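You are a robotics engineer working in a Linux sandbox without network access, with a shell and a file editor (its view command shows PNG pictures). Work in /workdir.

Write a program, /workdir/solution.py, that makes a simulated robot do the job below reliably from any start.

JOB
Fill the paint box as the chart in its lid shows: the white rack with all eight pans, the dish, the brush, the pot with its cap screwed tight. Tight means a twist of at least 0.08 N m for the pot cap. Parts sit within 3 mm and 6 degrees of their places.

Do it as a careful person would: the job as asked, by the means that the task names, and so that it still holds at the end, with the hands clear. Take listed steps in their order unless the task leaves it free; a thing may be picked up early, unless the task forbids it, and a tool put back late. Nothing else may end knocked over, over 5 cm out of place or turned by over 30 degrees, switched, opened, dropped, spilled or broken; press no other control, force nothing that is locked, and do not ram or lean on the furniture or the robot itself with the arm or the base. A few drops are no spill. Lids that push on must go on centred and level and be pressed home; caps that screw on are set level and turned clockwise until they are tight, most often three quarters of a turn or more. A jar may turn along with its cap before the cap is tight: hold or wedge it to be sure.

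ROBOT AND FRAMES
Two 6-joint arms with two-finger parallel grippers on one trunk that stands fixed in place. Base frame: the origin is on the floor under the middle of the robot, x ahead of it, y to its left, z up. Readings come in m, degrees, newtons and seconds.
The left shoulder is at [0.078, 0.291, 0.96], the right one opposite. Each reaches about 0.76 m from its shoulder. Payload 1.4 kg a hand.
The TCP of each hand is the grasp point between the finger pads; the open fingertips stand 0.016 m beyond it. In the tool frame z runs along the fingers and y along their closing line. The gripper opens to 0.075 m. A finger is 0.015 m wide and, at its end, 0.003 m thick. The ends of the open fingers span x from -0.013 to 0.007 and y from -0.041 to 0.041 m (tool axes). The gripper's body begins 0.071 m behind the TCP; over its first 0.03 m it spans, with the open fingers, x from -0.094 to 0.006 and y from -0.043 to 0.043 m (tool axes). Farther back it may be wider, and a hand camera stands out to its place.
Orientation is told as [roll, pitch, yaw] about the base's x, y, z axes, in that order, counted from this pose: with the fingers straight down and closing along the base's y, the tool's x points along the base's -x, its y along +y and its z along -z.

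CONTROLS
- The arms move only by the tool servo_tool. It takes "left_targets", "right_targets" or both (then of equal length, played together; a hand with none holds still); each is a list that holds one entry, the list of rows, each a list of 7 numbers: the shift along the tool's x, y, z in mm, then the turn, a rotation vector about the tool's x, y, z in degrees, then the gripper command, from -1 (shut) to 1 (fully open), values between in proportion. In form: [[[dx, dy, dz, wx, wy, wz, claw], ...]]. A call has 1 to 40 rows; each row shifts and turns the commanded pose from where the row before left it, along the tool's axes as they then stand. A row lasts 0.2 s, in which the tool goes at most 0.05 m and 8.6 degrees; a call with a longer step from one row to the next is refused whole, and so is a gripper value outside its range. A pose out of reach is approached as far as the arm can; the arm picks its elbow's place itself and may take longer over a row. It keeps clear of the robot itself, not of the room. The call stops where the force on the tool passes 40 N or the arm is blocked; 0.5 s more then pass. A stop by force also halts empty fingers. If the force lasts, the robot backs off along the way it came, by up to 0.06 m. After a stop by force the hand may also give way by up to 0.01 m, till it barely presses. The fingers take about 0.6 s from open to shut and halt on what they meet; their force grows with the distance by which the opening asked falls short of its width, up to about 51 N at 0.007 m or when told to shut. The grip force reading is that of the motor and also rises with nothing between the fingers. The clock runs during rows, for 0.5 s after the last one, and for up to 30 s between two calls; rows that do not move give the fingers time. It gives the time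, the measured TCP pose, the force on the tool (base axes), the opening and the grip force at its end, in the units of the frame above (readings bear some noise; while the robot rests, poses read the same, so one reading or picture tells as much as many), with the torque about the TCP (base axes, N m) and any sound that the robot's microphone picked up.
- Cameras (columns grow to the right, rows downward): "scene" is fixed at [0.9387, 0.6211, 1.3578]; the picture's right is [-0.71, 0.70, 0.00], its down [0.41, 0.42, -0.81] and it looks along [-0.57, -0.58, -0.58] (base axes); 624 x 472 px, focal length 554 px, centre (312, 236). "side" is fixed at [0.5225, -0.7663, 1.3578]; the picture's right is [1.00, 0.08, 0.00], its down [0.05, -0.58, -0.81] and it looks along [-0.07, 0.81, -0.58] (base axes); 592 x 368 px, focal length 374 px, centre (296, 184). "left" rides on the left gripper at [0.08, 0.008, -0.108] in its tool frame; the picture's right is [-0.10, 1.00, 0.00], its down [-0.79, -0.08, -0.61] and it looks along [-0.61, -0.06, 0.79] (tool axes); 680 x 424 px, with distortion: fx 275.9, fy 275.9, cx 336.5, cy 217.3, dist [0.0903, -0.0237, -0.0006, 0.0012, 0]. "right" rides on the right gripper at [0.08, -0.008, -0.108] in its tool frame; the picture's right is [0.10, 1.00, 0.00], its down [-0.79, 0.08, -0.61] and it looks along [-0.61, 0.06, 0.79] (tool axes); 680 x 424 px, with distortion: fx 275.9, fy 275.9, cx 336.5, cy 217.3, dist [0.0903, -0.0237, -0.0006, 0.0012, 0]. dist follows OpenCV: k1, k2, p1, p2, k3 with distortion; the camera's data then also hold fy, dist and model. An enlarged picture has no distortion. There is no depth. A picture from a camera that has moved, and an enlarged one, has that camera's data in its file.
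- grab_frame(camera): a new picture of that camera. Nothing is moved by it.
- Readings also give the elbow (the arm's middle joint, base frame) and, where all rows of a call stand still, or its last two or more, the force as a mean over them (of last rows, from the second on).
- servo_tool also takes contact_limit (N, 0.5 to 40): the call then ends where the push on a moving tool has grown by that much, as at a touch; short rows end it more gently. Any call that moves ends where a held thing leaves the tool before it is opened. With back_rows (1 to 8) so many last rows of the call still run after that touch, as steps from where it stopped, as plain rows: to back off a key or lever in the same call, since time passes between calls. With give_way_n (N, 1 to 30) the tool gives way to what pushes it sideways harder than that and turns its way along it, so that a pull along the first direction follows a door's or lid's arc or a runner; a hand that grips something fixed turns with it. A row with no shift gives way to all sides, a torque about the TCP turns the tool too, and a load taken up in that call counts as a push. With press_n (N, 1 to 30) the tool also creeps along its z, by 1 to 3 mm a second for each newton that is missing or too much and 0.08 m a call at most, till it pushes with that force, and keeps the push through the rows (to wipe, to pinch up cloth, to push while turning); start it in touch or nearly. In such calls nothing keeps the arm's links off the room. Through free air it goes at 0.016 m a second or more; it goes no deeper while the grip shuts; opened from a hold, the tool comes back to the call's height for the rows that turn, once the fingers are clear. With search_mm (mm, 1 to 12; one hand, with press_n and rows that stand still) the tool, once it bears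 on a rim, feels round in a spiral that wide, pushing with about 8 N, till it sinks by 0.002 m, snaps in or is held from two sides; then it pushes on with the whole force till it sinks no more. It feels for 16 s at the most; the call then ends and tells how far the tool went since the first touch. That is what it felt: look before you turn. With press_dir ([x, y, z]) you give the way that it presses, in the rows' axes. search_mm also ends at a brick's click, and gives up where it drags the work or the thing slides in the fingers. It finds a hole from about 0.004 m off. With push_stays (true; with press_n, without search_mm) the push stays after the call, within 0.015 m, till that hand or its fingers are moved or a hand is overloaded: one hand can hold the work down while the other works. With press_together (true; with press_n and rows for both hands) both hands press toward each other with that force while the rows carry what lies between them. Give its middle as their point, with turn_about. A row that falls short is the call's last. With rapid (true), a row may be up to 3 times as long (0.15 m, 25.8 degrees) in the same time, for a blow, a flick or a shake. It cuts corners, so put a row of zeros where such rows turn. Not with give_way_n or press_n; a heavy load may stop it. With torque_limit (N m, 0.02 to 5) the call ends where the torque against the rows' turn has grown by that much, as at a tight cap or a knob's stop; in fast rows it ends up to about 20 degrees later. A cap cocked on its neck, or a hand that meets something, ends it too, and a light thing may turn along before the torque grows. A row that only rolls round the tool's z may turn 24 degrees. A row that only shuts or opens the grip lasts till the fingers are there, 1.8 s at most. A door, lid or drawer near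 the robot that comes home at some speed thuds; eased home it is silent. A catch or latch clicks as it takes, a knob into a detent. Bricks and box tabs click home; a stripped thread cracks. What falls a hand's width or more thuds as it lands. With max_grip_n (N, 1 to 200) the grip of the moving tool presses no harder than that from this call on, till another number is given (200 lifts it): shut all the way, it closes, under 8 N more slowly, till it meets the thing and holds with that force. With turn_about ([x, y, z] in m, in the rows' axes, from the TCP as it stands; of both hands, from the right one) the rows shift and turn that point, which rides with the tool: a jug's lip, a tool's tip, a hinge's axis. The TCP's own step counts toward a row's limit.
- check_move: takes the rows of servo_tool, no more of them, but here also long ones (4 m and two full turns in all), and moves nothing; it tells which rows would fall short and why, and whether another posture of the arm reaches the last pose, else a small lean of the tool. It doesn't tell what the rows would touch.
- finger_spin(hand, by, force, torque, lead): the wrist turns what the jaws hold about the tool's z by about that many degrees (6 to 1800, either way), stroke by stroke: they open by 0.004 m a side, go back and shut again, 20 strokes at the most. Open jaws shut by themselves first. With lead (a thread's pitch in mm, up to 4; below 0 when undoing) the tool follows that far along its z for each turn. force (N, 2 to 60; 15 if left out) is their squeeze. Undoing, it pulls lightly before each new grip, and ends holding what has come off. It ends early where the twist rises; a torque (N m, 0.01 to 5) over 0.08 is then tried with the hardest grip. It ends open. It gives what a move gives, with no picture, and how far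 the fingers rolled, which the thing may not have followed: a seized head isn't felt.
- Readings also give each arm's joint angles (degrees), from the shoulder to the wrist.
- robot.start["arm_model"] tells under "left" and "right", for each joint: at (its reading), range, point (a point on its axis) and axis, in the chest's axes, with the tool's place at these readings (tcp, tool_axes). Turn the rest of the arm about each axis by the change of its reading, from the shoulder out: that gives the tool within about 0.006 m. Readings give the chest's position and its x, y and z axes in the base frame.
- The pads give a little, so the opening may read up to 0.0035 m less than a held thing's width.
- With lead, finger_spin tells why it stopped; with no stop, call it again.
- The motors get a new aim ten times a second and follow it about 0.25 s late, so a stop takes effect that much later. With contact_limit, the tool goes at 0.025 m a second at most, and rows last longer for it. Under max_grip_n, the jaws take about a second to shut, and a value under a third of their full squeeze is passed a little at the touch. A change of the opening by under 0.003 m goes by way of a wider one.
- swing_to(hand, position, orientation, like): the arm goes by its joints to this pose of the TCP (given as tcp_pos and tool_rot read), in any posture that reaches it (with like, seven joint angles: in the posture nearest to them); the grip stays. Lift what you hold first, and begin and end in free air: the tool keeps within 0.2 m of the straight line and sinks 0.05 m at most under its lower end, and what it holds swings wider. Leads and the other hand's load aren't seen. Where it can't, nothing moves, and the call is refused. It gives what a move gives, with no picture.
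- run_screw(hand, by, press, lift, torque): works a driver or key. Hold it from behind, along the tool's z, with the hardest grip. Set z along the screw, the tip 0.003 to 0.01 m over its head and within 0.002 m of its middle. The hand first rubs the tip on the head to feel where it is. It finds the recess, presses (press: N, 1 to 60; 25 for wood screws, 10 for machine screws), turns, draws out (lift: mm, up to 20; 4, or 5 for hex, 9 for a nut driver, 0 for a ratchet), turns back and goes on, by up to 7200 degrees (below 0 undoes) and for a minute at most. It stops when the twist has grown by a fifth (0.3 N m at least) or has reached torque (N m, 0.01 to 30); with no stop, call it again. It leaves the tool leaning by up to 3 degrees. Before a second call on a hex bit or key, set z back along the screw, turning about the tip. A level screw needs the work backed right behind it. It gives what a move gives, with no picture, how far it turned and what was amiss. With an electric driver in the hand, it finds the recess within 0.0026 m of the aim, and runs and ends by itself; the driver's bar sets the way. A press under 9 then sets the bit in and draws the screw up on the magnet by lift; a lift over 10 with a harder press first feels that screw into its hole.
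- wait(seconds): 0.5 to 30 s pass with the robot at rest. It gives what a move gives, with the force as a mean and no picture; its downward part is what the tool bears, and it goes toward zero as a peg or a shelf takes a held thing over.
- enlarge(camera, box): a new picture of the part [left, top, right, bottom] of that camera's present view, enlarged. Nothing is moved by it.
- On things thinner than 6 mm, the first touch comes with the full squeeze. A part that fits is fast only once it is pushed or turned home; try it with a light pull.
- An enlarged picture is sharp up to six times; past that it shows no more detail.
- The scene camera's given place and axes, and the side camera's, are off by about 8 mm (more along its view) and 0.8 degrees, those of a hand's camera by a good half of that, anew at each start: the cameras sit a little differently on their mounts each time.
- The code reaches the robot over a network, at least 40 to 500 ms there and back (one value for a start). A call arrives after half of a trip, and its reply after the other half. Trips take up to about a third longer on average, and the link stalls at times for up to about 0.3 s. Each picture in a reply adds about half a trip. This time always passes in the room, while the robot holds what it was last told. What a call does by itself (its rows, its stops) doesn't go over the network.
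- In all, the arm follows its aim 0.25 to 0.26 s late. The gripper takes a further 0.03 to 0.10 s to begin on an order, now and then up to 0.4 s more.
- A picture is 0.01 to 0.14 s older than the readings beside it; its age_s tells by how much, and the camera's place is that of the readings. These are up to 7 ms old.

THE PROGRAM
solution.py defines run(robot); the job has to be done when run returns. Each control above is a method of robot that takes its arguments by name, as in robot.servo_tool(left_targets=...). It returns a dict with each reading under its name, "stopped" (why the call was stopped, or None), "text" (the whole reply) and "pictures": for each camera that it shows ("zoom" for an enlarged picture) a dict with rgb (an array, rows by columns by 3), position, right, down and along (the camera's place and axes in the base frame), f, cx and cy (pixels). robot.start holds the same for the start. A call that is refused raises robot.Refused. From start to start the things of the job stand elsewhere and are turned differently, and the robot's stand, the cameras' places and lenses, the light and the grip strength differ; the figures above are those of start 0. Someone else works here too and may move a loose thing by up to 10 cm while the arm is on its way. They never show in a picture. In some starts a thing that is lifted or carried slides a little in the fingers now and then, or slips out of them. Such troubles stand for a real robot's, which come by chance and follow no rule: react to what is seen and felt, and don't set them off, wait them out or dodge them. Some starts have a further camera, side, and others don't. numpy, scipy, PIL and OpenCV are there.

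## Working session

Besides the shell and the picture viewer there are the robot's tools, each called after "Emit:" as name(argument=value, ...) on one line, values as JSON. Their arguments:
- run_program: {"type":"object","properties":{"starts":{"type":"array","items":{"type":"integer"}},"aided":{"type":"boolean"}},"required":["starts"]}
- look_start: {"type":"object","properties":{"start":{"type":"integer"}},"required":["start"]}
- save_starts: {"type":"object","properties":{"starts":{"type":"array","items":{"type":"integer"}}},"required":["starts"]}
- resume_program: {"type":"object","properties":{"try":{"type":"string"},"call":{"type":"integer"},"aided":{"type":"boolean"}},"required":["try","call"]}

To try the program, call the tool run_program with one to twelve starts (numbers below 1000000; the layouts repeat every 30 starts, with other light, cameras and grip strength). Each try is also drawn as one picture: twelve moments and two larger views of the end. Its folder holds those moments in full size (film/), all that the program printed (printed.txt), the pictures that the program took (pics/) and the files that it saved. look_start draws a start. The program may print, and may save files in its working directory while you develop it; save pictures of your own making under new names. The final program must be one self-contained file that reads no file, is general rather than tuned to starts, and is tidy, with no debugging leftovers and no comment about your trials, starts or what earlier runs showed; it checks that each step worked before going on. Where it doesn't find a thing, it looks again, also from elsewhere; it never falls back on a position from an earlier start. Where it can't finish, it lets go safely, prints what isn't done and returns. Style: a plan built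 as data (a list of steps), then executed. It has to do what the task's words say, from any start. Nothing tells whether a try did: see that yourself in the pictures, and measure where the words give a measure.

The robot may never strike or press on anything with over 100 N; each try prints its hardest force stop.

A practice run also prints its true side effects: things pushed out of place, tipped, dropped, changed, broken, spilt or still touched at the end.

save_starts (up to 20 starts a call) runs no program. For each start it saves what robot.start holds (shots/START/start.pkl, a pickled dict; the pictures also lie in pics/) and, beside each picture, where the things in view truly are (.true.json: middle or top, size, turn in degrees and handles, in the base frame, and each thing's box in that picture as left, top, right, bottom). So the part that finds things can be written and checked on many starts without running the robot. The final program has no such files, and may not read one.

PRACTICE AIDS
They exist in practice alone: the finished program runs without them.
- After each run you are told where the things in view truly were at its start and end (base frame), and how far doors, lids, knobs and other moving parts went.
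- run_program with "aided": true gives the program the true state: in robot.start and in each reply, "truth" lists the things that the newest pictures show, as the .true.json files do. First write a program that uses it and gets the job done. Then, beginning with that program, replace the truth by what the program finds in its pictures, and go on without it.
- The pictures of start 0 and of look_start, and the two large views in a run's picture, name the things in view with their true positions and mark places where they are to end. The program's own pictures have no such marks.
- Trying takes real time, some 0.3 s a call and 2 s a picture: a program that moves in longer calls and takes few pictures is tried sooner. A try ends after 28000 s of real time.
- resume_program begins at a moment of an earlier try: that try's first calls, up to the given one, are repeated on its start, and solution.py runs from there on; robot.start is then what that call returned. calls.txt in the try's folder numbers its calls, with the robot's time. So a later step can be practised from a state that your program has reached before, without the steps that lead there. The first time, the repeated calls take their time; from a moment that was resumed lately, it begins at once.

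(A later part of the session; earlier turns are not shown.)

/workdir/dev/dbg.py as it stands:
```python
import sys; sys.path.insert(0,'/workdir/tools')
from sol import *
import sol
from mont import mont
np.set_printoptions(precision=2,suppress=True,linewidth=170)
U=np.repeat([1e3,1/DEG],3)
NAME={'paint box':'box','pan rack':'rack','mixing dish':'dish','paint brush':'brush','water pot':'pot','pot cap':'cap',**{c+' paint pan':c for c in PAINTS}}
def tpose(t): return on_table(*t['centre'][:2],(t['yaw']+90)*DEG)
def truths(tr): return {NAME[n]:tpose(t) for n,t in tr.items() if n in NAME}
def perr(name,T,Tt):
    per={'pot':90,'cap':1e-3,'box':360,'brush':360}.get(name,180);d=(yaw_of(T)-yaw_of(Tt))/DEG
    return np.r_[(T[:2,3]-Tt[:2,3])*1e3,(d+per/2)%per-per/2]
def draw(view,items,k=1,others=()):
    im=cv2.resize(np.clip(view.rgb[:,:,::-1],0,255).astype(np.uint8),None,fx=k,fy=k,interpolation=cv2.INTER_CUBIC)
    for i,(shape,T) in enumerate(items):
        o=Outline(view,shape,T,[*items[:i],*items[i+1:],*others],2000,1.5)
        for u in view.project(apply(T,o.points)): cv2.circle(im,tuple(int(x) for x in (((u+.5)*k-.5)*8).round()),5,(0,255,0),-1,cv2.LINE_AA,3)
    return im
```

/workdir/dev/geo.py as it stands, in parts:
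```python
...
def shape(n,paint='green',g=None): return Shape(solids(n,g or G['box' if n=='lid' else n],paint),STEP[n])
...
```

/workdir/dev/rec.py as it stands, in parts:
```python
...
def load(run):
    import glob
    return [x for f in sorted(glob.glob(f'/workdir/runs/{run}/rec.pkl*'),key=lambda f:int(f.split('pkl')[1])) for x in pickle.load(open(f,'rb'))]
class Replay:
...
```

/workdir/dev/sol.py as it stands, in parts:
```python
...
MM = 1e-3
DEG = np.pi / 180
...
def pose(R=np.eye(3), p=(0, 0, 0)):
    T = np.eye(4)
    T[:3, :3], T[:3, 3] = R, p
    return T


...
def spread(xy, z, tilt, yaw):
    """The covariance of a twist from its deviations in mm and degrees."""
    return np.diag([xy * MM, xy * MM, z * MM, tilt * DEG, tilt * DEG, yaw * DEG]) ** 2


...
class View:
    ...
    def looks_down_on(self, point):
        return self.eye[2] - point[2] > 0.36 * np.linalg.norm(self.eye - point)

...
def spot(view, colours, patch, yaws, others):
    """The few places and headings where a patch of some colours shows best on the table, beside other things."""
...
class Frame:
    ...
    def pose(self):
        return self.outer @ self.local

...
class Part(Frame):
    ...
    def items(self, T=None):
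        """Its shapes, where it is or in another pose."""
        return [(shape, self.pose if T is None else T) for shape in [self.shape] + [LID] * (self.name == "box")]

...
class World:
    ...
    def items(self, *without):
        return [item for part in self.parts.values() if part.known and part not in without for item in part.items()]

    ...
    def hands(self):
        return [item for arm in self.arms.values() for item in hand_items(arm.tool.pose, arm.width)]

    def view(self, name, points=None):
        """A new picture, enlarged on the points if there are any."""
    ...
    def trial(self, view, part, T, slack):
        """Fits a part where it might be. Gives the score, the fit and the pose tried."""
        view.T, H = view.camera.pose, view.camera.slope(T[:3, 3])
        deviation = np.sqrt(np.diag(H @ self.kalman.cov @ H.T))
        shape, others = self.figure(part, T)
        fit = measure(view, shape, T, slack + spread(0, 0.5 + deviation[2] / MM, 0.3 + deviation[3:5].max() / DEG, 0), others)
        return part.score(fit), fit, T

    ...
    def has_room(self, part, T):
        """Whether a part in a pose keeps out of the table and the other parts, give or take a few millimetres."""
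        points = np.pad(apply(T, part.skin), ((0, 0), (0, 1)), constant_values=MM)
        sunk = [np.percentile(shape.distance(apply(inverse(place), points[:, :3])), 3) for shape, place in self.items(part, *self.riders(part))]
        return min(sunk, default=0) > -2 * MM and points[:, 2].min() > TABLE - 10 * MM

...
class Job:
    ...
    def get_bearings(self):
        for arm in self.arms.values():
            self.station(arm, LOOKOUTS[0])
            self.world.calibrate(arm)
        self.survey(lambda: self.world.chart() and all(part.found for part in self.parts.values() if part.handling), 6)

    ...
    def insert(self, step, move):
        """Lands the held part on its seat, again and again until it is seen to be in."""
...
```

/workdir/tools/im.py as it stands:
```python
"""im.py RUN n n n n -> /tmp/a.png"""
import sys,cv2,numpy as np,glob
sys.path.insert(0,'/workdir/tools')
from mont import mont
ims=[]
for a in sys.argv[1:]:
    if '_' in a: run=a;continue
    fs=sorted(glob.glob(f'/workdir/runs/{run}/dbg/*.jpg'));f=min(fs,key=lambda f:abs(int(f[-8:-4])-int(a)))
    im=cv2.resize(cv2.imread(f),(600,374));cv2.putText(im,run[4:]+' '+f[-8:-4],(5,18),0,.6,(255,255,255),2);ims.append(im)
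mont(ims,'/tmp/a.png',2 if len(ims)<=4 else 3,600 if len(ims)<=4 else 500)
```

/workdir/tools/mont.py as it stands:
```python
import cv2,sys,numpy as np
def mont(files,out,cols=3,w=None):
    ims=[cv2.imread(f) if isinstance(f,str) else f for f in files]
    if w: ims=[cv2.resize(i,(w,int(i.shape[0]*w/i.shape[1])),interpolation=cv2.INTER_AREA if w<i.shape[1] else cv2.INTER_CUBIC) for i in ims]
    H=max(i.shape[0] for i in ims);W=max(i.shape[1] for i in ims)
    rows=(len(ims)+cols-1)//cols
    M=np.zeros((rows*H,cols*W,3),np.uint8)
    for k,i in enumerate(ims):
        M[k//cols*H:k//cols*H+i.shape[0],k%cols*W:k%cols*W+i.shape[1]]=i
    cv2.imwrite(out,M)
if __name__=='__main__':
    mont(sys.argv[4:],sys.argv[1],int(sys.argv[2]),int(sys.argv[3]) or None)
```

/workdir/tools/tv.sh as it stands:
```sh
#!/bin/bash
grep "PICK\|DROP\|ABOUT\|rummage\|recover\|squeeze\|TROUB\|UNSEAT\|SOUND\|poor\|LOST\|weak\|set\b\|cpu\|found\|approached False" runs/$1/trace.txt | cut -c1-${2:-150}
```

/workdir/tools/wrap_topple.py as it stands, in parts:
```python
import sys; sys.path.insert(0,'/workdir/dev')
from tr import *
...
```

Emit:
run_program(starts=[126,180,181,187,189,190,193,198], aided=true)

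```text
start 126: the program ran to its end; ended at 1110 s after 477 calls; force stops 0; side effects: none; picture: runs/030_start126/film.png
truly, at the start (base frame, m): paint box middle [0.433, -0.184, 0.773], turned -91.0 degrees; pan rack middle [0.508, 0.083, 0.774], turned -90.0 degrees; yellow paint pan middle [0.435, 0.058, 0.768], turned 40.0 degrees; orange paint pan middle [0.371, 0.003, 0.768], turned -74.0 degrees; red paint pan middle [0.439, 0.169, 0.768], turned 99.0 degrees; pink paint pan middle [0.338, 0.084, 0.768], turned -70.0 degrees; purple paint pan middle [0.307, 0.183, 0.768], turned 39.0 degrees; blue paint pan middle [0.346, 0.134, 0.768], turned 101.0 degrees; green paint pan middle [0.32, -0.16, 0.768], turned -36.0 degrees; black paint pan middle [0.389, 0.202, 0.768], turned -110.0 degrees; mixing dish middle [0.506, -0.428, 0.768], turned 59.0 degrees; water pot middle [0.634, -0.374, 0.774], turned -163.0 degrees; paint brush middle [0.317, -0.35, 0.766], turned -99.0 degrees; pot cap middle [0.397, -0.401, 0.766], turned -14.0 degrees; paint box lid middle [0.546, -0.187, 0.836], turned to 110.0 degrees (shut 0.0, open 110.0); folded glasses middle [0.578, 0.02, 0.781], turned -86.0 degrees
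truly, at the end (base frame, m): paint box middle [0.433, -0.184, 0.773], turned -91.0 degrees; pan rack middle [0.473, -0.185, 0.782], turned -91.0 degrees; yellow paint pan middle [0.475, -0.088, 0.78], turned -91.0 degrees; orange paint pan middle [0.475, -0.114, 0.78], turned -91.0 degrees; red paint pan middle [0.474, -0.139, 0.78], turned 89.0 degrees; pink paint pan middle [0.474, -0.165, 0.78], turned -91.0 degrees; purple paint pan middle [0.473, -0.206, 0.78], turned -91.0 degrees; blue paint pan middle [0.472, -0.231, 0.78], turned 89.0 degrees; green paint pan middle [0.472, -0.257, 0.78], turned 89.0 degrees; black paint pan middle [0.471, -0.283, 0.78], turned -91.0 degrees; mixing dish middle [0.425, -0.214, 0.776], turned 89.0 degrees; water pot middle [0.414, -0.099, 0.782], turned 178.0 degrees; paint brush middle [0.317, -0.35, 0.766], turned -99.0 degrees; pot cap middle [0.414, -0.099, 0.794], turned 64.0 degrees; gold star middle [0.39, -0.59, 0.782], turned -91.0 degrees; turntable middle [0.51, -0.595, 0.858], turned -87.0 degrees
truly, parts that move: paint box lid turns from 0 (shut) to 110 (open) degrees: 110 at the start, 110 to 110 on the way, 110 at the end
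Not done: brush

start 180: the program ran to its end; ended at 1119 s after 628 calls; force stops 0; side effects: none; picture: runs/030_start180/film.png
truly, at the start (base frame, m): paint box middle [0.552, -0.029, 0.773], turned -86.0 degrees; pan rack middle [0.58, 0.307, 0.774], turned 87.0 degrees; yellow paint pan middle [0.497, 0.373, 0.768], turned 154.0 degrees; orange paint pan middle [0.437, -0.002, 0.768], turned -87.0 degrees; red paint pan middle [0.471, 0.133, 0.768], turned 168.0 degrees; pink paint pan middle [0.432, -0.1, 0.768], turned -112.0 degrees; purple paint pan middle [0.418, 0.371, 0.768], turned -148.0 degrees; blue paint pan middle [0.497, 0.262, 0.768], turned 74.0 degrees; green paint pan middle [0.415, 0.077, 0.768], turned -135.0 degrees; black paint pan middle [0.403, 0.201, 0.768], turned -32.0 degrees; mixing dish middle [0.562, -0.261, 0.768], turned -154.0 degrees; water pot middle [0.709, -0.157, 0.774], turned 75.0 degrees; paint brush middle [0.418, -0.283, 0.766], turned -97.0 degrees; pot cap middle [0.494, -0.368, 0.766], turned -114.0 degrees; gold star middle [0.49, -0.44, 0.782], turned -91.0 degrees; cross beam middle [0.46, -0.585, 0.765], turned -86.0 degrees
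truly, at the end (base frame, m): paint box middle [0.533, -0.024, 0.773], turned -82.0 degrees; pan rack middle [0.571, -0.018, 0.782], turned 98.0 degrees; yellow paint pan middle [0.558, 0.078, 0.78], turned 98.0 degrees; orange paint pan middle [0.561, 0.053, 0.78], turned -82.0 degrees; red paint pan middle [0.565, 0.028, 0.78], turned -82.0 degrees; pink paint pan middle [0.568, 0.002, 0.78], turned -82.0 degrees; purple paint pan middle [0.574, -0.038, 0.78], turned -82.0 degrees; blue paint pan middle [0.578, -0.063, 0.78], turned 98.0 degrees; green paint pan middle [0.581, -0.089, 0.78], turned -82.0 degrees; black paint pan middle [0.584, -0.114, 0.78], turned -82.0 degrees; mixing dish middle [0.528, -0.054, 0.776], turned -82.0 degrees; water pot middle [0.5, 0.057, 0.782], turned 98.0 degrees; paint brush middle [0.489, -0.06, 0.782], turned -81.0 degrees; pot cap middle [0.5, 0.057, 0.794], turned -16.0 degrees; gold star middle [0.49, -0.44, 0.782], turned -91.0 degrees; cross beam middle [0.46, -0.585, 0.765], turned -86.0 degrees
truly, parts that move: paint box lid turns from 0 (shut) to 110 (open) degrees: 110 at the start, 110 to 110 on the way, 110 at the end
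The box is filled and the cap is tight.

start 181: the program ran to its end; ended at 1192 s after 574 calls; force stops 0; side effects: none; picture: runs/030_start181/film.png
truly, at the start (base frame, m): paint box middle [0.595, -0.08, 0.773], turned -90.0 degrees; pan rack middle [0.636, 0.203, 0.774], turned -90.0 degrees; yellow paint pan middle [0.567, 0.309, 0.768], turned -144.0 degrees; orange paint pan middle [0.516, 0.126, 0.768], turned -23.0 degrees; red paint pan middle [0.554, 0.26, 0.768], turned -115.0 degrees; pink paint pan middle [0.475, 0.04, 0.768], turned -119.0 degrees; purple paint pan middle [0.468, 0.092, 0.768], turned 75.0 degrees; blue paint pan middle [0.487, 0.257, 0.768], turned 6.0 degrees; green paint pan middle [0.574, 0.192, 0.768], turned -50.0 degrees; black paint pan middle [0.464, -0.025, 0.768], turned -85.0 degrees; mixing dish middle [0.645, -0.356, 0.768], turned -102.0 degrees; water pot middle [0.783, -0.251, 0.774], turned -87.0 degrees; paint brush middle [0.51, -0.32, 0.766], turned -93.0 degrees; pot cap middle [0.585, -0.25, 0.766], turned 76.0 degrees; gold star middle [0.54, -0.49, 0.782], turned -91.0 degrees; cross beam middle [0.51, -0.635, 0.765], turned -86.0 degrees
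truly, at the end (base frame, m): paint box middle [0.583, -0.069, 0.773], turned -90.0 degrees; pan rack middle [0.623, -0.069, 0.782], turned -90.0 degrees; yellow paint pan middle [0.622, 0.029, 0.78], turned -90.0 degrees; orange paint pan middle [0.622, 0.003, 0.78], turned -90.0 degrees; red paint pan middle [0.622, -0.022, 0.78], turned -90.0 degrees; pink paint pan middle [0.622, -0.048, 0.78], turned -90.0 degrees; purple paint pan middle [0.623, -0.089, 0.78], turned 90.0 degrees; blue paint pan middle [0.623, -0.115, 0.78], turned 90.0 degrees; green paint pan middle [0.623, -0.14, 0.78], turned -90.0 degrees; black paint pan middle [0.623, -0.166, 0.78], turned -90.0 degrees; mixing dish middle [0.575, -0.099, 0.776], turned -90.0 degrees; water pot middle [0.561, 0.016, 0.782], turned -90.0 degrees; paint brush middle [0.536, -0.1, 0.782], turned -89.0 degrees; pot cap middle [0.561, 0.016, 0.794], turned 152.0 degrees; gold star middle [0.54, -0.49, 0.782], turned -91.0 degrees; cross beam middle [0.51, -0.635, 0.765], turned -86.0 degrees
truly, parts that move: paint box lid turns from 0 (shut) to 110 (open) degrees: 110 at the start, 110 to 110 on the way, 110 at the end
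The box is filled and the cap is tight.

start 187: the program ran to its end; ended at 1118 s after 602 calls; force stops 0; side effects: none; picture: runs/030_start187/film.png
truly, at the start (base frame, m): paint box middle [0.624, -0.055, 0.773], turned -95.0 degrees; pan rack middle [0.64, 0.25, 0.774], turned -86.0 degrees; yellow paint pan middle [0.57, 0.216, 0.768], turned 28.0 degrees; orange paint pan middle [0.499, 0.096, 0.768], turned 63.0 degrees; red paint pan middle [0.552, 0.348, 0.768], turned -2.0 degrees; pink paint pan middle [0.485, 0.033, 0.768], turned 166.0 degrees; purple paint pan middle [0.524, 0.265, 0.768], turned -26.0 degrees; blue paint pan middle [0.475, 0.207, 0.768], turned -122.0 degrees; green paint pan middle [0.699, 0.292, 0.768], turned 123.0 degrees; black paint pan middle [0.572, 0.154, 0.768], turned 164.0 degrees; mixing dish middle [0.6, -0.27, 0.768], turned 74.0 degrees; water pot middle [0.487, -0.048, 0.774], turned -161.0 degrees; paint brush middle [0.513, -0.218, 0.766], turned -89.0 degrees; pot cap middle [0.463, -0.139, 0.766], turned -11.0 degrees
truly, at the end (base frame, m): paint box middle [0.623, -0.055, 0.773], turned -95.0 degrees; pan rack middle [0.662, -0.059, 0.782], turned -95.0 degrees; yellow paint pan middle [0.671, 0.037, 0.78], turned 85.0 degrees; orange paint pan middle [0.668, 0.012, 0.78], turned 85.0 degrees; red paint pan middle [0.666, -0.013, 0.78], turned -95.0 degrees; pink paint pan middle [0.664, -0.039, 0.78], turned -95.0 degrees; purple paint pan middle [0.66, -0.08, 0.78], turned -95.0 degrees; blue paint pan middle [0.658, -0.105, 0.78], turned -95.0 degrees; green paint pan middle [0.656, -0.13, 0.78], turned 85.0 degrees; black paint pan middle [0.653, -0.156, 0.78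], turned -95.0 degrees; mixing dish middle [0.612, -0.084, 0.776], turned 85.0 degrees; water pot middle [0.61, 0.032, 0.782], turned -96.0 degrees; paint brush middle [0.572, -0.08, 0.782], turned -95.0 degrees; pot cap middle [0.61, 0.032, 0.794], turned 88.0 degrees; gold star middle [0.54, -0.44, 0.782], turned -91.0 degrees; cross beam middle [0.51, -0.585, 0.765], turned -86.0 degrees
truly, parts that move: paint box lid turns from 0 (shut) to 110 (open) degrees: 110 at the start, 110 to 110 on the way, 110 at the end
The box is filled and the cap is tight.

start 189: the program ran to its end; ended at 1091 s after 564 calls; force stops 0; side effects: none; picture: runs/030_start189/film.png
truly, at the start (base frame, m): paint box middle [0.505, -0.133, 0.773], turned -93.0 degrees; pan rack middle [0.561, 0.149, 0.774], turned -92.0 degrees; yellow paint pan middle [0.426, 0.117, 0.768], turned -86.0 degrees; orange paint pan middle [0.382, 0.004, 0.768], turned -14.0 degrees; red paint pan middle [0.423, 0.174, 0.768], turned 48.0 degrees; pink paint pan middle [0.374, -0.05, 0.768], turned 77.0 degrees; purple paint pan middle [0.371, 0.209, 0.768], turned 45.0 degrees; blue paint pan middle [0.404, 0.069, 0.768], turned 42.0 degrees; green paint pan middle [0.455, 0.043, 0.768], turned -15.0 degrees; black paint pan middle [0.483, 0.186, 0.768], turned -63.0 degrees; mixing dish middle [0.505, -0.319, 0.768], turned 0.0 degrees; water pot middle [0.39, -0.165, 0.774], turned -79.0 degrees; paint brush middle [0.381, -0.316, 0.766], turned -97.0 degrees; pot cap middle [0.643, -0.223, 0.766], turned 100.0 degrees; paint box lid middle [0.618, -0.14, 0.836], turned to 110.0 degrees (shut 0.0, open 110.0); folded glasses middle [0.628, 0.07, 0.781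], turned -86.0 degrees
truly, at the end (base frame, m): paint box middle [0.496, -0.126, 0.773], turned -91.0 degrees; pan rack middle [0.535, -0.126, 0.782], turned -91.0 degrees; yellow paint pan middle [0.536, -0.029, 0.78], turned -91.0 degrees; orange paint pan middle [0.536, -0.055, 0.78], turned 89.0 degrees; red paint pan middle [0.535, -0.08, 0.78], turned 89.0 degrees; pink paint pan middle [0.535, -0.106, 0.78], turned 89.0 degrees; purple paint pan middle [0.535, -0.147, 0.78], turned 89.0 degrees; blue paint pan middle [0.535, -0.172, 0.78], turned 89.0 degrees; green paint pan middle [0.534, -0.198, 0.78], turned 89.0 degrees; black paint pan middle [0.534, -0.223, 0.78], turned -91.0 degrees; mixing dish middle [0.487, -0.156, 0.776], turned 89.0 degrees; water pot middle [0.476, -0.041, 0.782], turned -91.0 degrees; paint brush middle [0.447, -0.156, 0.782], turned -91.0 degrees; pot cap middle [0.476, -0.041, 0.794], turned 144.0 degrees; gold star middle [0.44, -0.54, 0.782], turned -91.0 degrees; cross beam middle [0.41, -0.685, 0.765], turned -86.0 degrees
truly, parts that move: paint box lid turns from 0 (shut) to 110 (open) degrees: 110 at the start, 110 to 110 on the way, 110 at the end
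The box is filled and the cap is tight.

start 190: the program ran to its end; ended at 1097 s after 574 calls; force stops 0; side effects: none; picture: runs/030_start190/film.png
truly, at the start (base frame, m): paint box middle [0.607, -0.052, 0.773], turned -87.0 degrees; pan rack middle [0.63, 0.273, 0.774], turned 91.0 degrees; yellow paint pan middle [0.451, 0.212, 0.768], turned -26.0 degrees; orange paint pan middle [0.562, 0.169, 0.768], turned 23.0 degrees; red paint pan middle [0.556, 0.366, 0.768], turned -141.0 degrees; pink paint pan middle [0.564, 0.292, 0.768], turned -157.0 degrees; purple paint pan middle [0.49, 0.136, 0.768], turned 123.0 degrees; blue paint pan middle [0.498, 0.185, 0.768], turned 84.0 degrees; green paint pan middle [0.467, 0.333, 0.768], turned 55.0 degrees; black paint pan middle [0.489, 0.034, 0.768], turned -156.0 degrees; mixing dish middle [0.597, -0.242, 0.768], turned -151.0 degrees; water pot middle [0.487, -0.071, 0.774], turned 92.0 degrees; paint brush middle [0.478, -0.249, 0.766], turned -76.0 degrees; pot cap middle [0.538, -0.372, 0.766], turned 128.0 degrees; gold star middle [0.54, -0.44, 0.782], turned -91.0 degrees; paint box lid middle [0.719, -0.047, 0.836], turned to 110.0 degrees (shut 0.0, open 110.0)
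truly, at the end (base frame, m): paint box middle [0.606, -0.053, 0.773], turned -87.0 degrees; pan rack middle [0.646, -0.051, 0.782], turned 93.0 degrees; yellow paint pan middle [0.64, 0.046, 0.78], turned -87.0 degrees; orange paint pan middle [0.642, 0.02, 0.78], turned 93.0 degrees; red paint pan middle [0.643, -0.005, 0.78], turned -87.0 degrees; pink paint pan middle [0.644, -0.03, 0.78], turned -87.0 degrees; purple paint pan middle [0.647, -0.071, 0.78], turned 93.0 degrees; blue paint pan middle [0.648, -0.097, 0.78], turned 93.0 degrees; green paint pan middle [0.65, -0.122, 0.78], turned 93.0 degrees; black paint pan middle [0.651, -0.148, 0.78], turned -87.0 degrees; mixing dish middle [0.6, -0.083, 0.776], turned -87.0 degrees; water pot middle [0.581, 0.031, 0.782], turned -177.0 degrees; paint brush middle [0.561, -0.084, 0.782], turned -87.0 degrees; pot cap middle [0.581, 0.031, 0.794], turned -108.0 degrees; gold star middle [0.54, -0.44, 0.782], turned -91.0 degrees; cross beam middle [0.51, -0.585, 0.765], turned -86.0 degrees
truly, parts that move: paint box lid turns from 0 (shut) to 110 (open) degrees: 110 at the start, 110 to 110 on the way, 110 at the end
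The box is filled and the cap is tight.

start 193: the program ran to its end; ended at 1057 s after 518 calls; force stops 0; side effects: none; picture: runs/030_start193/film.png
truly, at the start (base frame, m): paint box middle [0.503, 0.023, 0.773], turned -91.0 degrees; pan rack middle [0.521, 0.335, 0.774], turned -87.0 degrees; yellow paint pan middle [0.405, 0.316, 0.768], turned 44.0 degrees; orange paint pan middle [0.436, 0.194, 0.768], turned 27.0 degrees; red paint pan middle [0.444, 0.399, 0.768], turned -173.0 degrees; pink paint pan middle [0.343, 0.117, 0.768], turned -18.0 degrees; purple paint pan middle [0.364, 0.17, 0.768], turned 136.0 degrees; blue paint pan middle [0.458, 0.335, 0.768], turned 23.0 degrees; green paint pan middle [0.442, 0.247, 0.768], turned -156.0 degrees; black paint pan middle [0.709, 0.252, 0.768], turned 4.0 degrees; mixing dish middle [0.596, -0.2, 0.768], turned -13.0 degrees; water pot middle [0.357, -0.234, 0.774], turned -155.0 degrees; paint brush middle [0.453, -0.254, 0.766], turned -106.0 degrees; pot cap middle [0.365, -0.102, 0.766], turned 29.0 degrees; paint box lid middle [0.615, 0.022, 0.836], turned to 110.0 degrees (shut 0.0, open 110.0); gold star middle [0.44, -0.39, 0.782], turned -91.0 degrees
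truly, at the end (base frame, m): paint box middle [0.503, 0.023, 0.773], turned -91.0 degrees; pan rack middle [0.542, 0.023, 0.782], turned -91.0 degrees; yellow paint pan middle [0.543, 0.119, 0.78], turned 89.0 degrees; orange paint pan middle [0.543, 0.094, 0.78], turned 90.0 degrees; red paint pan middle [0.543, 0.069, 0.78], turned -91.0 degrees; pink paint pan middle [0.543, 0.043, 0.78], turned 89.0 degrees; purple paint pan middle [0.542, 0.002, 0.78], turned 89.0 degrees; blue paint pan middle [0.542, -0.023, 0.78], turned 89.0 degrees; green paint pan middle [0.542, -0.049, 0.78], turned -91.0 degrees; black paint pan middle [0.542, -0.074, 0.78], turned -91.0 degrees; mixing dish middle [0.494, -0.007, 0.776], turned 89.0 degrees; water pot middle [0.483, 0.108, 0.782], turned 179.0 degrees; paint brush middle [0.455, -0.005, 0.782], turned -91.0 degrees; pot cap middle [0.483, 0.108, 0.794], turned 102.0 degrees; gold star middle [0.44, -0.39, 0.782], turned -91.0 degrees; cross beam middle [0.41, -0.535, 0.765], turned -86.0 degrees
truly, parts that move: paint box lid turns from 0 (shut) to 110 (open) degrees: 110 at the start, 110 to 110 on the way, 110 at the end
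The box is filled and the cap is tight.

start 198: the program ran to its end; ended at 1174 s after 565 calls; force stops 0; side effects: none; picture: runs/030_start198/film.png
truly, at the start (base frame, m): paint box middle [0.545, -0.18, 0.773], turned -90.0 degrees; pan rack middle [0.573, 0.11, 0.774], turned -71.0 degrees; yellow paint pan middle [0.464, 0.043, 0.768], turned 18.0 degrees; orange paint pan middle [0.433, -0.258, 0.768], turned 40.0 degrees; red paint pan middle [0.412, -0.019, 0.768], turned -22.0 degrees; pink paint pan middle [0.435, -0.144, 0.768], turned -172.0 degrees; purple paint pan middle [0.479, 0.116, 0.768], turned -129.0 degrees; blue paint pan middle [0.45, 0.215, 0.768], turned 172.0 degrees; green paint pan middle [0.426, 0.133, 0.768], turned 36.0 degrees; black paint pan middle [0.433, -0.077, 0.768], turned -96.0 degrees; mixing dish middle [0.544, -0.392, 0.768], turned -81.0 degrees; water pot middle [0.641, -0.354, 0.774], turned -11.0 degrees; paint brush middle [0.46, -0.436, 0.766], turned -83.0 degrees; pot cap middle [0.699, -0.415, 0.766], turned 82.0 degrees; paint box lid middle [0.657, -0.18, 0.836], turned to 110.0 degrees (shut 0.0, open 110.0); gold star middle [0.49, -0.59, 0.782], turned -91.0 degrees
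truly, at the end (base frame, m): paint box middle [0.522, -0.182, 0.773], turned -88.0 degrees; pan rack middle [0.561, -0.18, 0.782], turned -88.0 degrees; yellow paint pan middle [0.558, -0.083, 0.78], turned -88.0 degrees; orange paint pan middle [0.559, -0.109, 0.78], turned -88.0 degrees; red paint pan middle [0.559, -0.134, 0.78], turned -88.0 degrees; pink paint pan middle [0.56, -0.16, 0.78], turned 92.0 degrees; purple paint pan middle [0.562, -0.201, 0.78], turned -88.0 degrees; blue paint pan middle [0.562, -0.227, 0.78], turned -88.0 degrees; green paint pan middle [0.563, -0.252, 0.78], turned 92.0 degrees; black paint pan middle [0.564, -0.277, 0.78], turned -88.0 degrees; mixing dish middle [0.515, -0.212, 0.776], turned -88.0 degrees; water pot middle [0.498, -0.098, 0.782], turned 2.0 degrees; paint brush middle [0.474, -0.214, 0.782], turned -88.0 degrees; pot cap middle [0.498, -0.098, 0.794], turned 160.0 degrees; gold star middle [0.49, -0.59, 0.782], turned -91.0 degrees; cross beam middle [0.46, -0.735, 0.765], turned -86.0 degrees
truly, parts that move: paint box lid turns from 0 (shut) to 110 (open) degrees: 110 at the start, 110 to 110 on the way, 110 at the end
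The box is filled and the cap is tight.
```

```bash
cd /workdir; tools/tv.sh 030_start126 135 | sed 's/np.float64//g' | grep -i "brush\|TROUB" | head -40; for s in 180 181 187 189 190 193 198; do echo == $s; grep "TROUB\|recover\|UNSEAT\|ABOUT" runs/030_start$s/trace.txt | cut -c1-130 | head; done
```

```text
[5 9]    found brush [ 823. -375.] err [ 506.4  -24.9 -164.3] z 0.766 tilt 15
[122 286] TROUBLE the orange is not held
[269 655] TROUBLE no way to bring the brush to its place
[269 655] TROUBLE no way to bring the brush to its place
[269 655] TROUBLE no way to bring the brush to its place
[271 671]    weak brush q0.40 c0.33 s0.78 err [ 482.   -85.7 -167.3] z 0.766 tilt 15
[294 731]    weak brush q0.40 c0.33 s0.78 err [ 481.8  -86.8 -167.2] z 0.766 tilt 15
[470 1066] TROUBLE no way to bring the brush to its place
[470 1066] TROUBLE no way to bring the brush to its place
[470 1066] TROUBLE no way to bring the brush to its place
[473 1083] TROUBLE no way to bring the brush to its place
[473 1083] TROUBLE no way to bring the brush to its place
[473 1083] TROUBLE no way to bring the brush to its place
== 180
[109 186]  recover pink the pink does not go in
[121 208] TROUBLE the pink does not go in
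== 181
[23 60] TROUBLE no way to bring the pink to its place
[23 60] TROUBLE no way to bring the pink to its place
[307 618] TROUBLE no way to bring the pot to its place
[307 618] TROUBLE no way to bring the pot to its place
[307 618] TROUBLE no way to bring the pot to its place
[307 618] TROUBLE no way to bring the cap to its place
[307 618] TROUBLE no way to bring the cap to its place
[307 618] TROUBLE no way to bring the cap to its place
[310 648] TROUBLE no way to bring the pot to its place
[310 648] TROUBLE no way to bring the pot to its place
== 187
[259 510]  recover rack the right arm was stopped: stopped in row 10 (right hand): the held thing left the tool; the commanded pos
[261 511] TROUBLE the right arm was stopped: stopped in row 10 (right hand): the held thing left the tool; the commanded pose is n
== 189
[233 462]  recover rack the right arm was stopped: stopped in row 10 (right hand): the held thing left the tool; the commanded pos
[236 466] TROUBLE the right arm was stopped: stopped in row 10 (right hand): the held thing left the tool; the commanded pose is n
== 190
[20 49] TROUBLE no way to bring the pink to its place
[20 49] TROUBLE no way to bring the pink to its place
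== 193
[290 620]  recover pot the pot is not held
[293 625] TROUBLE the pot is not held
== 198
```

```bash
cd /workdir && python tools/im.py 030_start126 5 6 7 9; sed -n 1,22p runs/030_start126/trace.txt | cut -c1-120; for s in 187 189; do grep -B6 -A6 "recover rack" runs/030_start$s/trace.txt | cut -c1-130; done
```

```text
[5 9]    found box [ 458. -180.] err [25.2  4.2  3.6] z 0.773 tilt 0
[5 9]    found rack [519.  91.] err [11.4  7.5  3.2] z 0.774 tilt 0
[5 9]    found brush [ 823. -375.] err [ 506.4  -24.9 -164.3] z 0.766 tilt 15
[5 9]    found yellow [444.  62.] err [8.6 4.3 4.1] z 0.768 tilt 0
[5 9]    found orange [384.   2.] err [12.5 -0.5  3.5] z 0.768 tilt 0
[5 9]    found red [441. 175.] err [1.6 6.4 3.4] z 0.768 tilt 0
[5 9]    found pink [345.  81.] err [ 6.7 -2.9  4.7] z 0.768 tilt 0
[5 9]    found purple [308. 178.] err [ 0.6 -5.   4.3] z 0.768 tilt 0
[5 9]    found blue [351. 132.] err [ 4.5 -2.5  4.4] z 0.768 tilt 0
[5 9]    found green [ 344. -164.] err [23.8 -4.1  3.5] z 0.768 tilt 0
[5 9]    found black [389. 203.] err [0.5 0.9 3. ] z 0.768 tilt 0
[6 9]    found dish [ 529. -422.] err [22.6  5.9  2.4] z 0.768 tilt 0
[6 9]    found stand [ 539. -586.] 
[6 9]    found cap [ 418. -399.] err [21.2  1.5  0. ] z 0.766 tilt 0
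[10 25]    found pot [ 638. -370.] err [ 4.1  3.8 -0.7] z 0.774 tilt 0
[14 38] PICK pink left w 30 lean 8 cost 1.1 2.3  q [ 39.  33. 107.  35.  88. -26.]
[17 49]    weak box q0.34 c0.87 s0.35 err [ 5.2 -2.8  0.2] z 0.773 tilt 0
[17 49]  approached True err [ 4.  -2.7  0.2] z 0.768 tilt 0
[22 61]  held w 29.1 in hand [-0.41 -0.01 -0.03  0.   -0.33  0.01]
[25 66]   sight [ 0.1  3.7 32.2 -0.4  0.2  1.1] q [0.75, 0.6] true [ 0.   3.5 32.2] yaw 1 tilt 0
[28 74]   sight [-2.2 -1.6  6.8 -0.4  0.5 -0.3] q [0.68, 0.54] true [-2.  -2.5  6.2] yaw -1 tilt 1
[33 85]   press moved [-0.1  0.2  0.2  0.  -0.1  0. ] F [-1.2, 0.5, 6.8]
[245 477]   press moved [-0.2  0.2  0.1 -0.   0.   0.1] F [0.9, 0.3, 2.2]
[248 481]  set [494.99 120.14] err [ 4.  -0.9  0.2] z 0.774 tilt 0
[248 481] PICK rack right w 10.6 lean 46 cost 6.8 6.0  q [ 52.  64.  56.  29. 125.  41.]
[251 496]  approached True err [ 4.4 -0.4 -0.2] z 0.774 tilt 0
[257 506]   glide err [ 1.9  1.1  4.9  0.6 -0.4 -0.1]
[257 506]  held w 11.2 in hand [ 0.79 -0.02  0.64  0.06 -0.85 -0.02]
[259 510]  recover rack the right arm was stopped: stopped in row 10 (right hand): the held thing left the tool; the commanded pos
[261 511]    found rack [463.  96.] err [3.5 0.1 0.1] z 0.774 tilt 0
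[261 511] TROUBLE the right arm was stopped: stopped in row 10 (right hand): the held thing left the tool; the commanded pose is n
[261 511] PICK rack right w 10.6 lean 50 cost 7.5 6.3  q [ 54.  54.  78.  15. 129.  40.]
[263 517]  approached True err [ 3.8 -0.2 -0.3] z 0.774 tilt 0
[271 531]   glide err [ 0.1  0.9  4.   0.3 -0.2  0.1]
[271 531]  held w 10.8 in hand [ 0.1   0.01 -0.27  0.03 -0.69  0.02]
[214 420]  set down at [375.  -0.] 0
[220 432]   press moved [ 0.1 -0.1 -0.1  0.  -0.   0.1] F [1.5, -2.2, 3.2]
[222 436]   glide err [ 0.8 -0.5  3.1 -0.2 -0.2 -0. ]
[223 436]  set [374.75   1.  ] err [-9.3 -3.   0.3] z 0.774 tilt 0
[223 436] PICK rack right w 23.3 lean 16 cost 1.5 2.3  q [ 43.  42.  90.  35.  78. -45.]
[226 450]  approached True err [-9.2 -2.6  0. ] z 0.774 tilt 0
[233 462]  recover rack the right arm was stopped: stopped in row 10 (right hand): the held thing left the tool; the commanded pos
[236 466]    found rack [372.  -0.] err [-9.6 -2.4  0.4] z 0.774 tilt 0
[236 466] TROUBLE the right arm was stopped: stopped in row 10 (right hand): the held thing left the tool; the commanded pose is n
[236 466] PICK rack right w 10.6 lean 24 cost 2.0 2.2  q [ 47.  36.  98.  26. 107.  46.]
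[238 474]  approached True err [-9.6 -2.5  0.4] z 0.774 tilt 0
[244 486]   glide err [ 2.   1.2  5.   0.3 -0.4  0.1]
[244 486]  held w 10.9 in hand [ 0.21  0.   -0.51  0.01 -0.03 -0.02]
```

View /tmp/a.png

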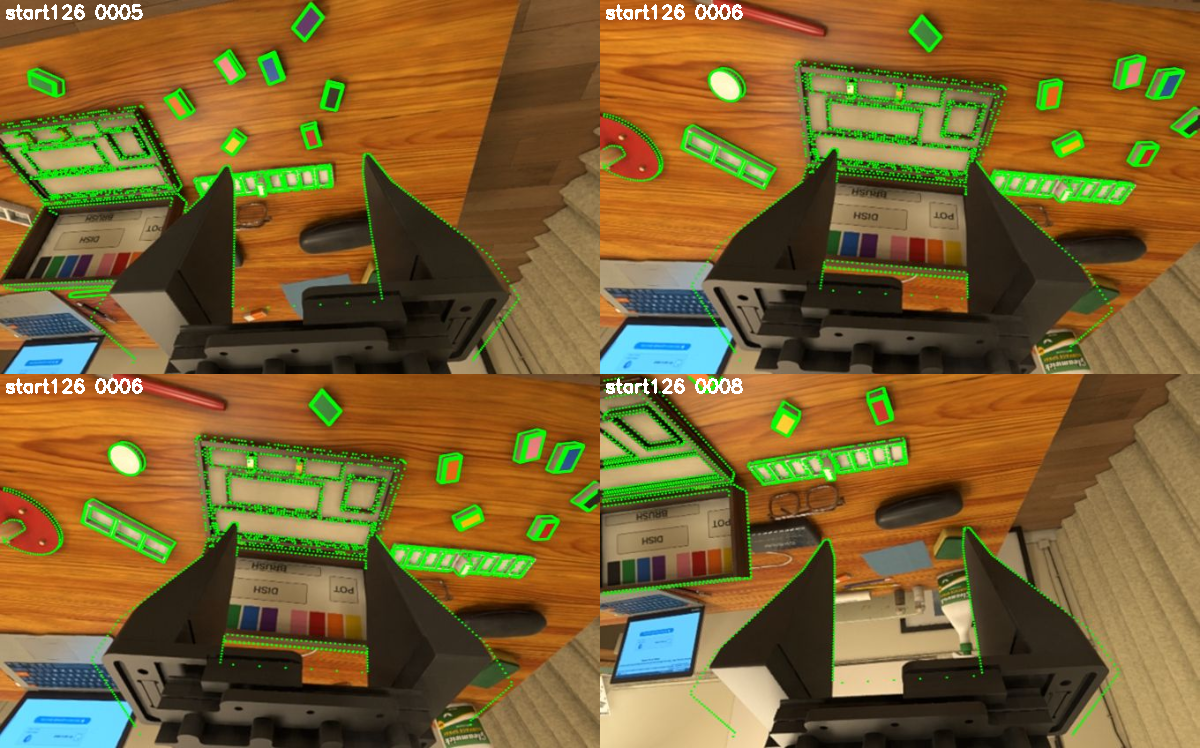

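```bash
cd /workdir && cat > tools/s5.py <<'E'
"""scores of true and false finds in the survey views"""
import sys; sys.path.insert(0,'/workdir/dev')
from dbg import *
from rec import *
cv2.setNumThreads(1)
run=sys.argv[1];R=Replay(run);INV={b:a for a,b in NAME.items()};out=[]
orv=Job.review
def rv(s,view,parts=None):
    orv(s,view,parts);w=s.world;tr=truths(R.truth)
    if not s.parts['box'].found: return
    for n,part in s.parts.items():
        if n in('box','stand') or n not in tr: continue
        view.T=view.camera.pose;slack=spread(0.1*part.shape.radius/MM+4,0,0,6)
        places=spot(view,{part.look.colour},part.look.patch,part.look.yaws*DEG,w.items(part)+w.hands())
        for T in places:
            if not view.looks_down_on(T[:3,3]): continue
            sc,fit,_=max((w.trial(view,part,T@v,slack) for v in part.look.variants),key=lambda e:e[0])
            if fit.pose is not None and sc>.2:
                out.append((run,R.i,n,np.linalg.norm(fit.pose[:2,3]-tr[n][:2,3])<.045,sc,fit.quality,fit.colours,fit.shown,fit.pose[:2,3],np.linalg.norm(fit.pose[:3,3]-view.eye),w.has_room(part,fit.pose)))
Job.review=rv
job=Job(R)
try: job.get_bearings()
except Exception as e: print(run,R.i,repr(e)[:80])
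pickle.dump(out,open(f'/tmp/sc_{run}.pkl','wb'))
E
export OMP_NUM_THREADS=1 OPENBLAS_NUM_THREADS=1; time (ls runs | grep "^028\|^027\|^030\|^029" | xargs -P 2 -n 1 timeout 200 python tools/s5.py 2>&1 | grep -v "no zoom")
cat > tools/s6.py <<'E'
import pickle,glob,numpy as np
np.set_printoptions(precision=2,suppress=True,linewidth=200)
A=[x for f in sorted(glob.glob('/tmp/sc_*.pkl')) for x in pickle.load(open(f,'rb'))]
for n in sorted({x[2] for x in A}):
    best={}
    for x in A:
        if x[2]==n and x[3]: best[x[0]]=max(best.get(x[0],0),x[4])
    F=sorted([x for x in A if x[2]==n and not x[3] and x[10]],key=lambda x:-x[4])[:4]
    print(n,len(best),'best true',np.percentile(list(best.values()),[0,10,50,100]),'false',[(x[0][9:],round(x[4],2),'q%.2f c%.2f'%x[5:7],x[8].round(2).tolist()) for x in F])
E
python tools/s6.py | sed 's/np.float64//g'
```

```text
black 28 best true [0.79 0.85 0.91 0.93] false [('95', (0.69), 'q0.69 c1.00', [0.8, -0.06]), ('97', (0.64), 'q0.64 c1.00', [0.83, 0.29]), ('124', (0.6), 'q0.60 c1.00', [0.71, 0.12]), ('139', (0.59), 'q0.59 c1.00', [0.7, -0.02])]
blue 28 best true [0.81 0.83 0.89 0.91] false []
brush 28 best true [0.7  0.79 0.9  0.99] false [('126', (0.59), 'q0.67 c0.92', [0.8, -0.43]), ('189', (0.56), 'q0.68 c0.82', [0.84, -0.41]), ('99', (0.55), 'q0.63 c0.90', [0.84, -0.41]), ('99', (0.54), 'q0.64 c0.89', [0.84, -0.41])]
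cap 28 best true [0.76 0.84 0.94 0.99] false [('180', (0.53), 'q0.57 c1.00', [0.6, 0.41]), ('193', (0.51), 'q0.51 c1.00', [0.52, 0.27]), ('61', (0.49), 'q0.57 c0.87', [0.84, 0.03]), ('193', (0.48), 'q0.48 c1.00', [0.52, 0.24])]
dish 28 best true [0.72 0.74 0.78 0.86] false [('97', (0.57), 'q0.62 c0.92', [0.62, -0.23]), ('193', (0.56), 'q0.56 c1.00', [0.52, 0.39]), ('95', (0.55), 'q0.55 c1.00', [0.85, -0.01]), ('104', (0.52), 'q0.52 c1.00', [0.6, -0.41])]
green 28 best true [0.85 0.88 0.9  0.92] false [('131', (0.39), 'q0.54 c0.72', [0.75, 0.3]), ('193', (0.39), 'q0.44 c0.88', [0.81, 0.46]), ('135', (0.38), 'q0.38 c0.99', [0.82, 0.46]), ('126', (0.36), 'q0.48 c0.74', [0.76, 0.29])]
orange 28 best true [0.5  0.77 0.85 0.88] false [('157', (0.47), 'q0.50 c0.94', [0.53, -0.04]), ('137', (0.41), 'q0.63 c0.65', [0.8, -0.06]), ('137', (0.41), 'q0.50 c0.81', [0.79, -0.04]), ('102', (0.38), 'q0.38 c1.00', [0.69, -0.34])]
pink 28 best true [0.72 0.83 0.86 0.9 ] false [('104', (0.3), 'q0.54 c0.55', [0.83, -0.07]), ('190', (0.28), 'q0.52 c0.53', [0.85, -0.02]), ('104', (0.27), 'q0.46 c0.59', [0.82, -0.09]), ('97', (0.27), 'q0.75 c0.36', [0.57, 0.16])]
pot 28 best true [0.78 0.85 0.89 0.92] false [('135', (0.25), 'q0.55 c0.45', [0.82, 0.45]), ('137', (0.22), 'q0.37 c0.60', [0.78, 0.43]), ('137', (0.21), 'q0.40 c0.53', [0.81, 0.43])]
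purple 28 best true [0.57 0.85 0.88 0.91] false []
rack 28 best true [0.69 0.73 0.77 0.82] false [('135', (0.5), 'q0.60 c1.00', [0.51, 0.31]), ('135', (0.49), 'q0.60 c1.00', [0.51, 0.31]), ('158', (0.49), 'q0.56 c0.89', [0.53, 0.31]), ('126', (0.42), 'q0.47 c0.90', [0.52, 0.14])]
red 28 best true [0.83 0.85 0.86 0.88] false [('154', (0.47), 'q0.47 c1.00', [0.58, -0.36]), ('181', (0.44), 'q0.44 c1.00', [0.71, -0.45]), ('193', (0.41), 'q0.41 c1.00', [0.58, -0.36]), ('158', (0.41), 'q0.47 c0.96', [0.58, -0.41])]
yellow 28 best true [0.83 0.84 0.88 0.91] false [('126', (0.34), 'q0.38 c0.89', [0.81, 0.23]), ('154', (0.31), 'q0.35 c0.90', [0.81, 0.45]), ('124', (0.31), 'q0.36 c0.86', [0.8, 0.46]), ('126', (0.3), 'q0.35 c0.86', [0.81, 0.24])]
real	8m29.390s
user	16m42.592s
sys	0m5.838s
```

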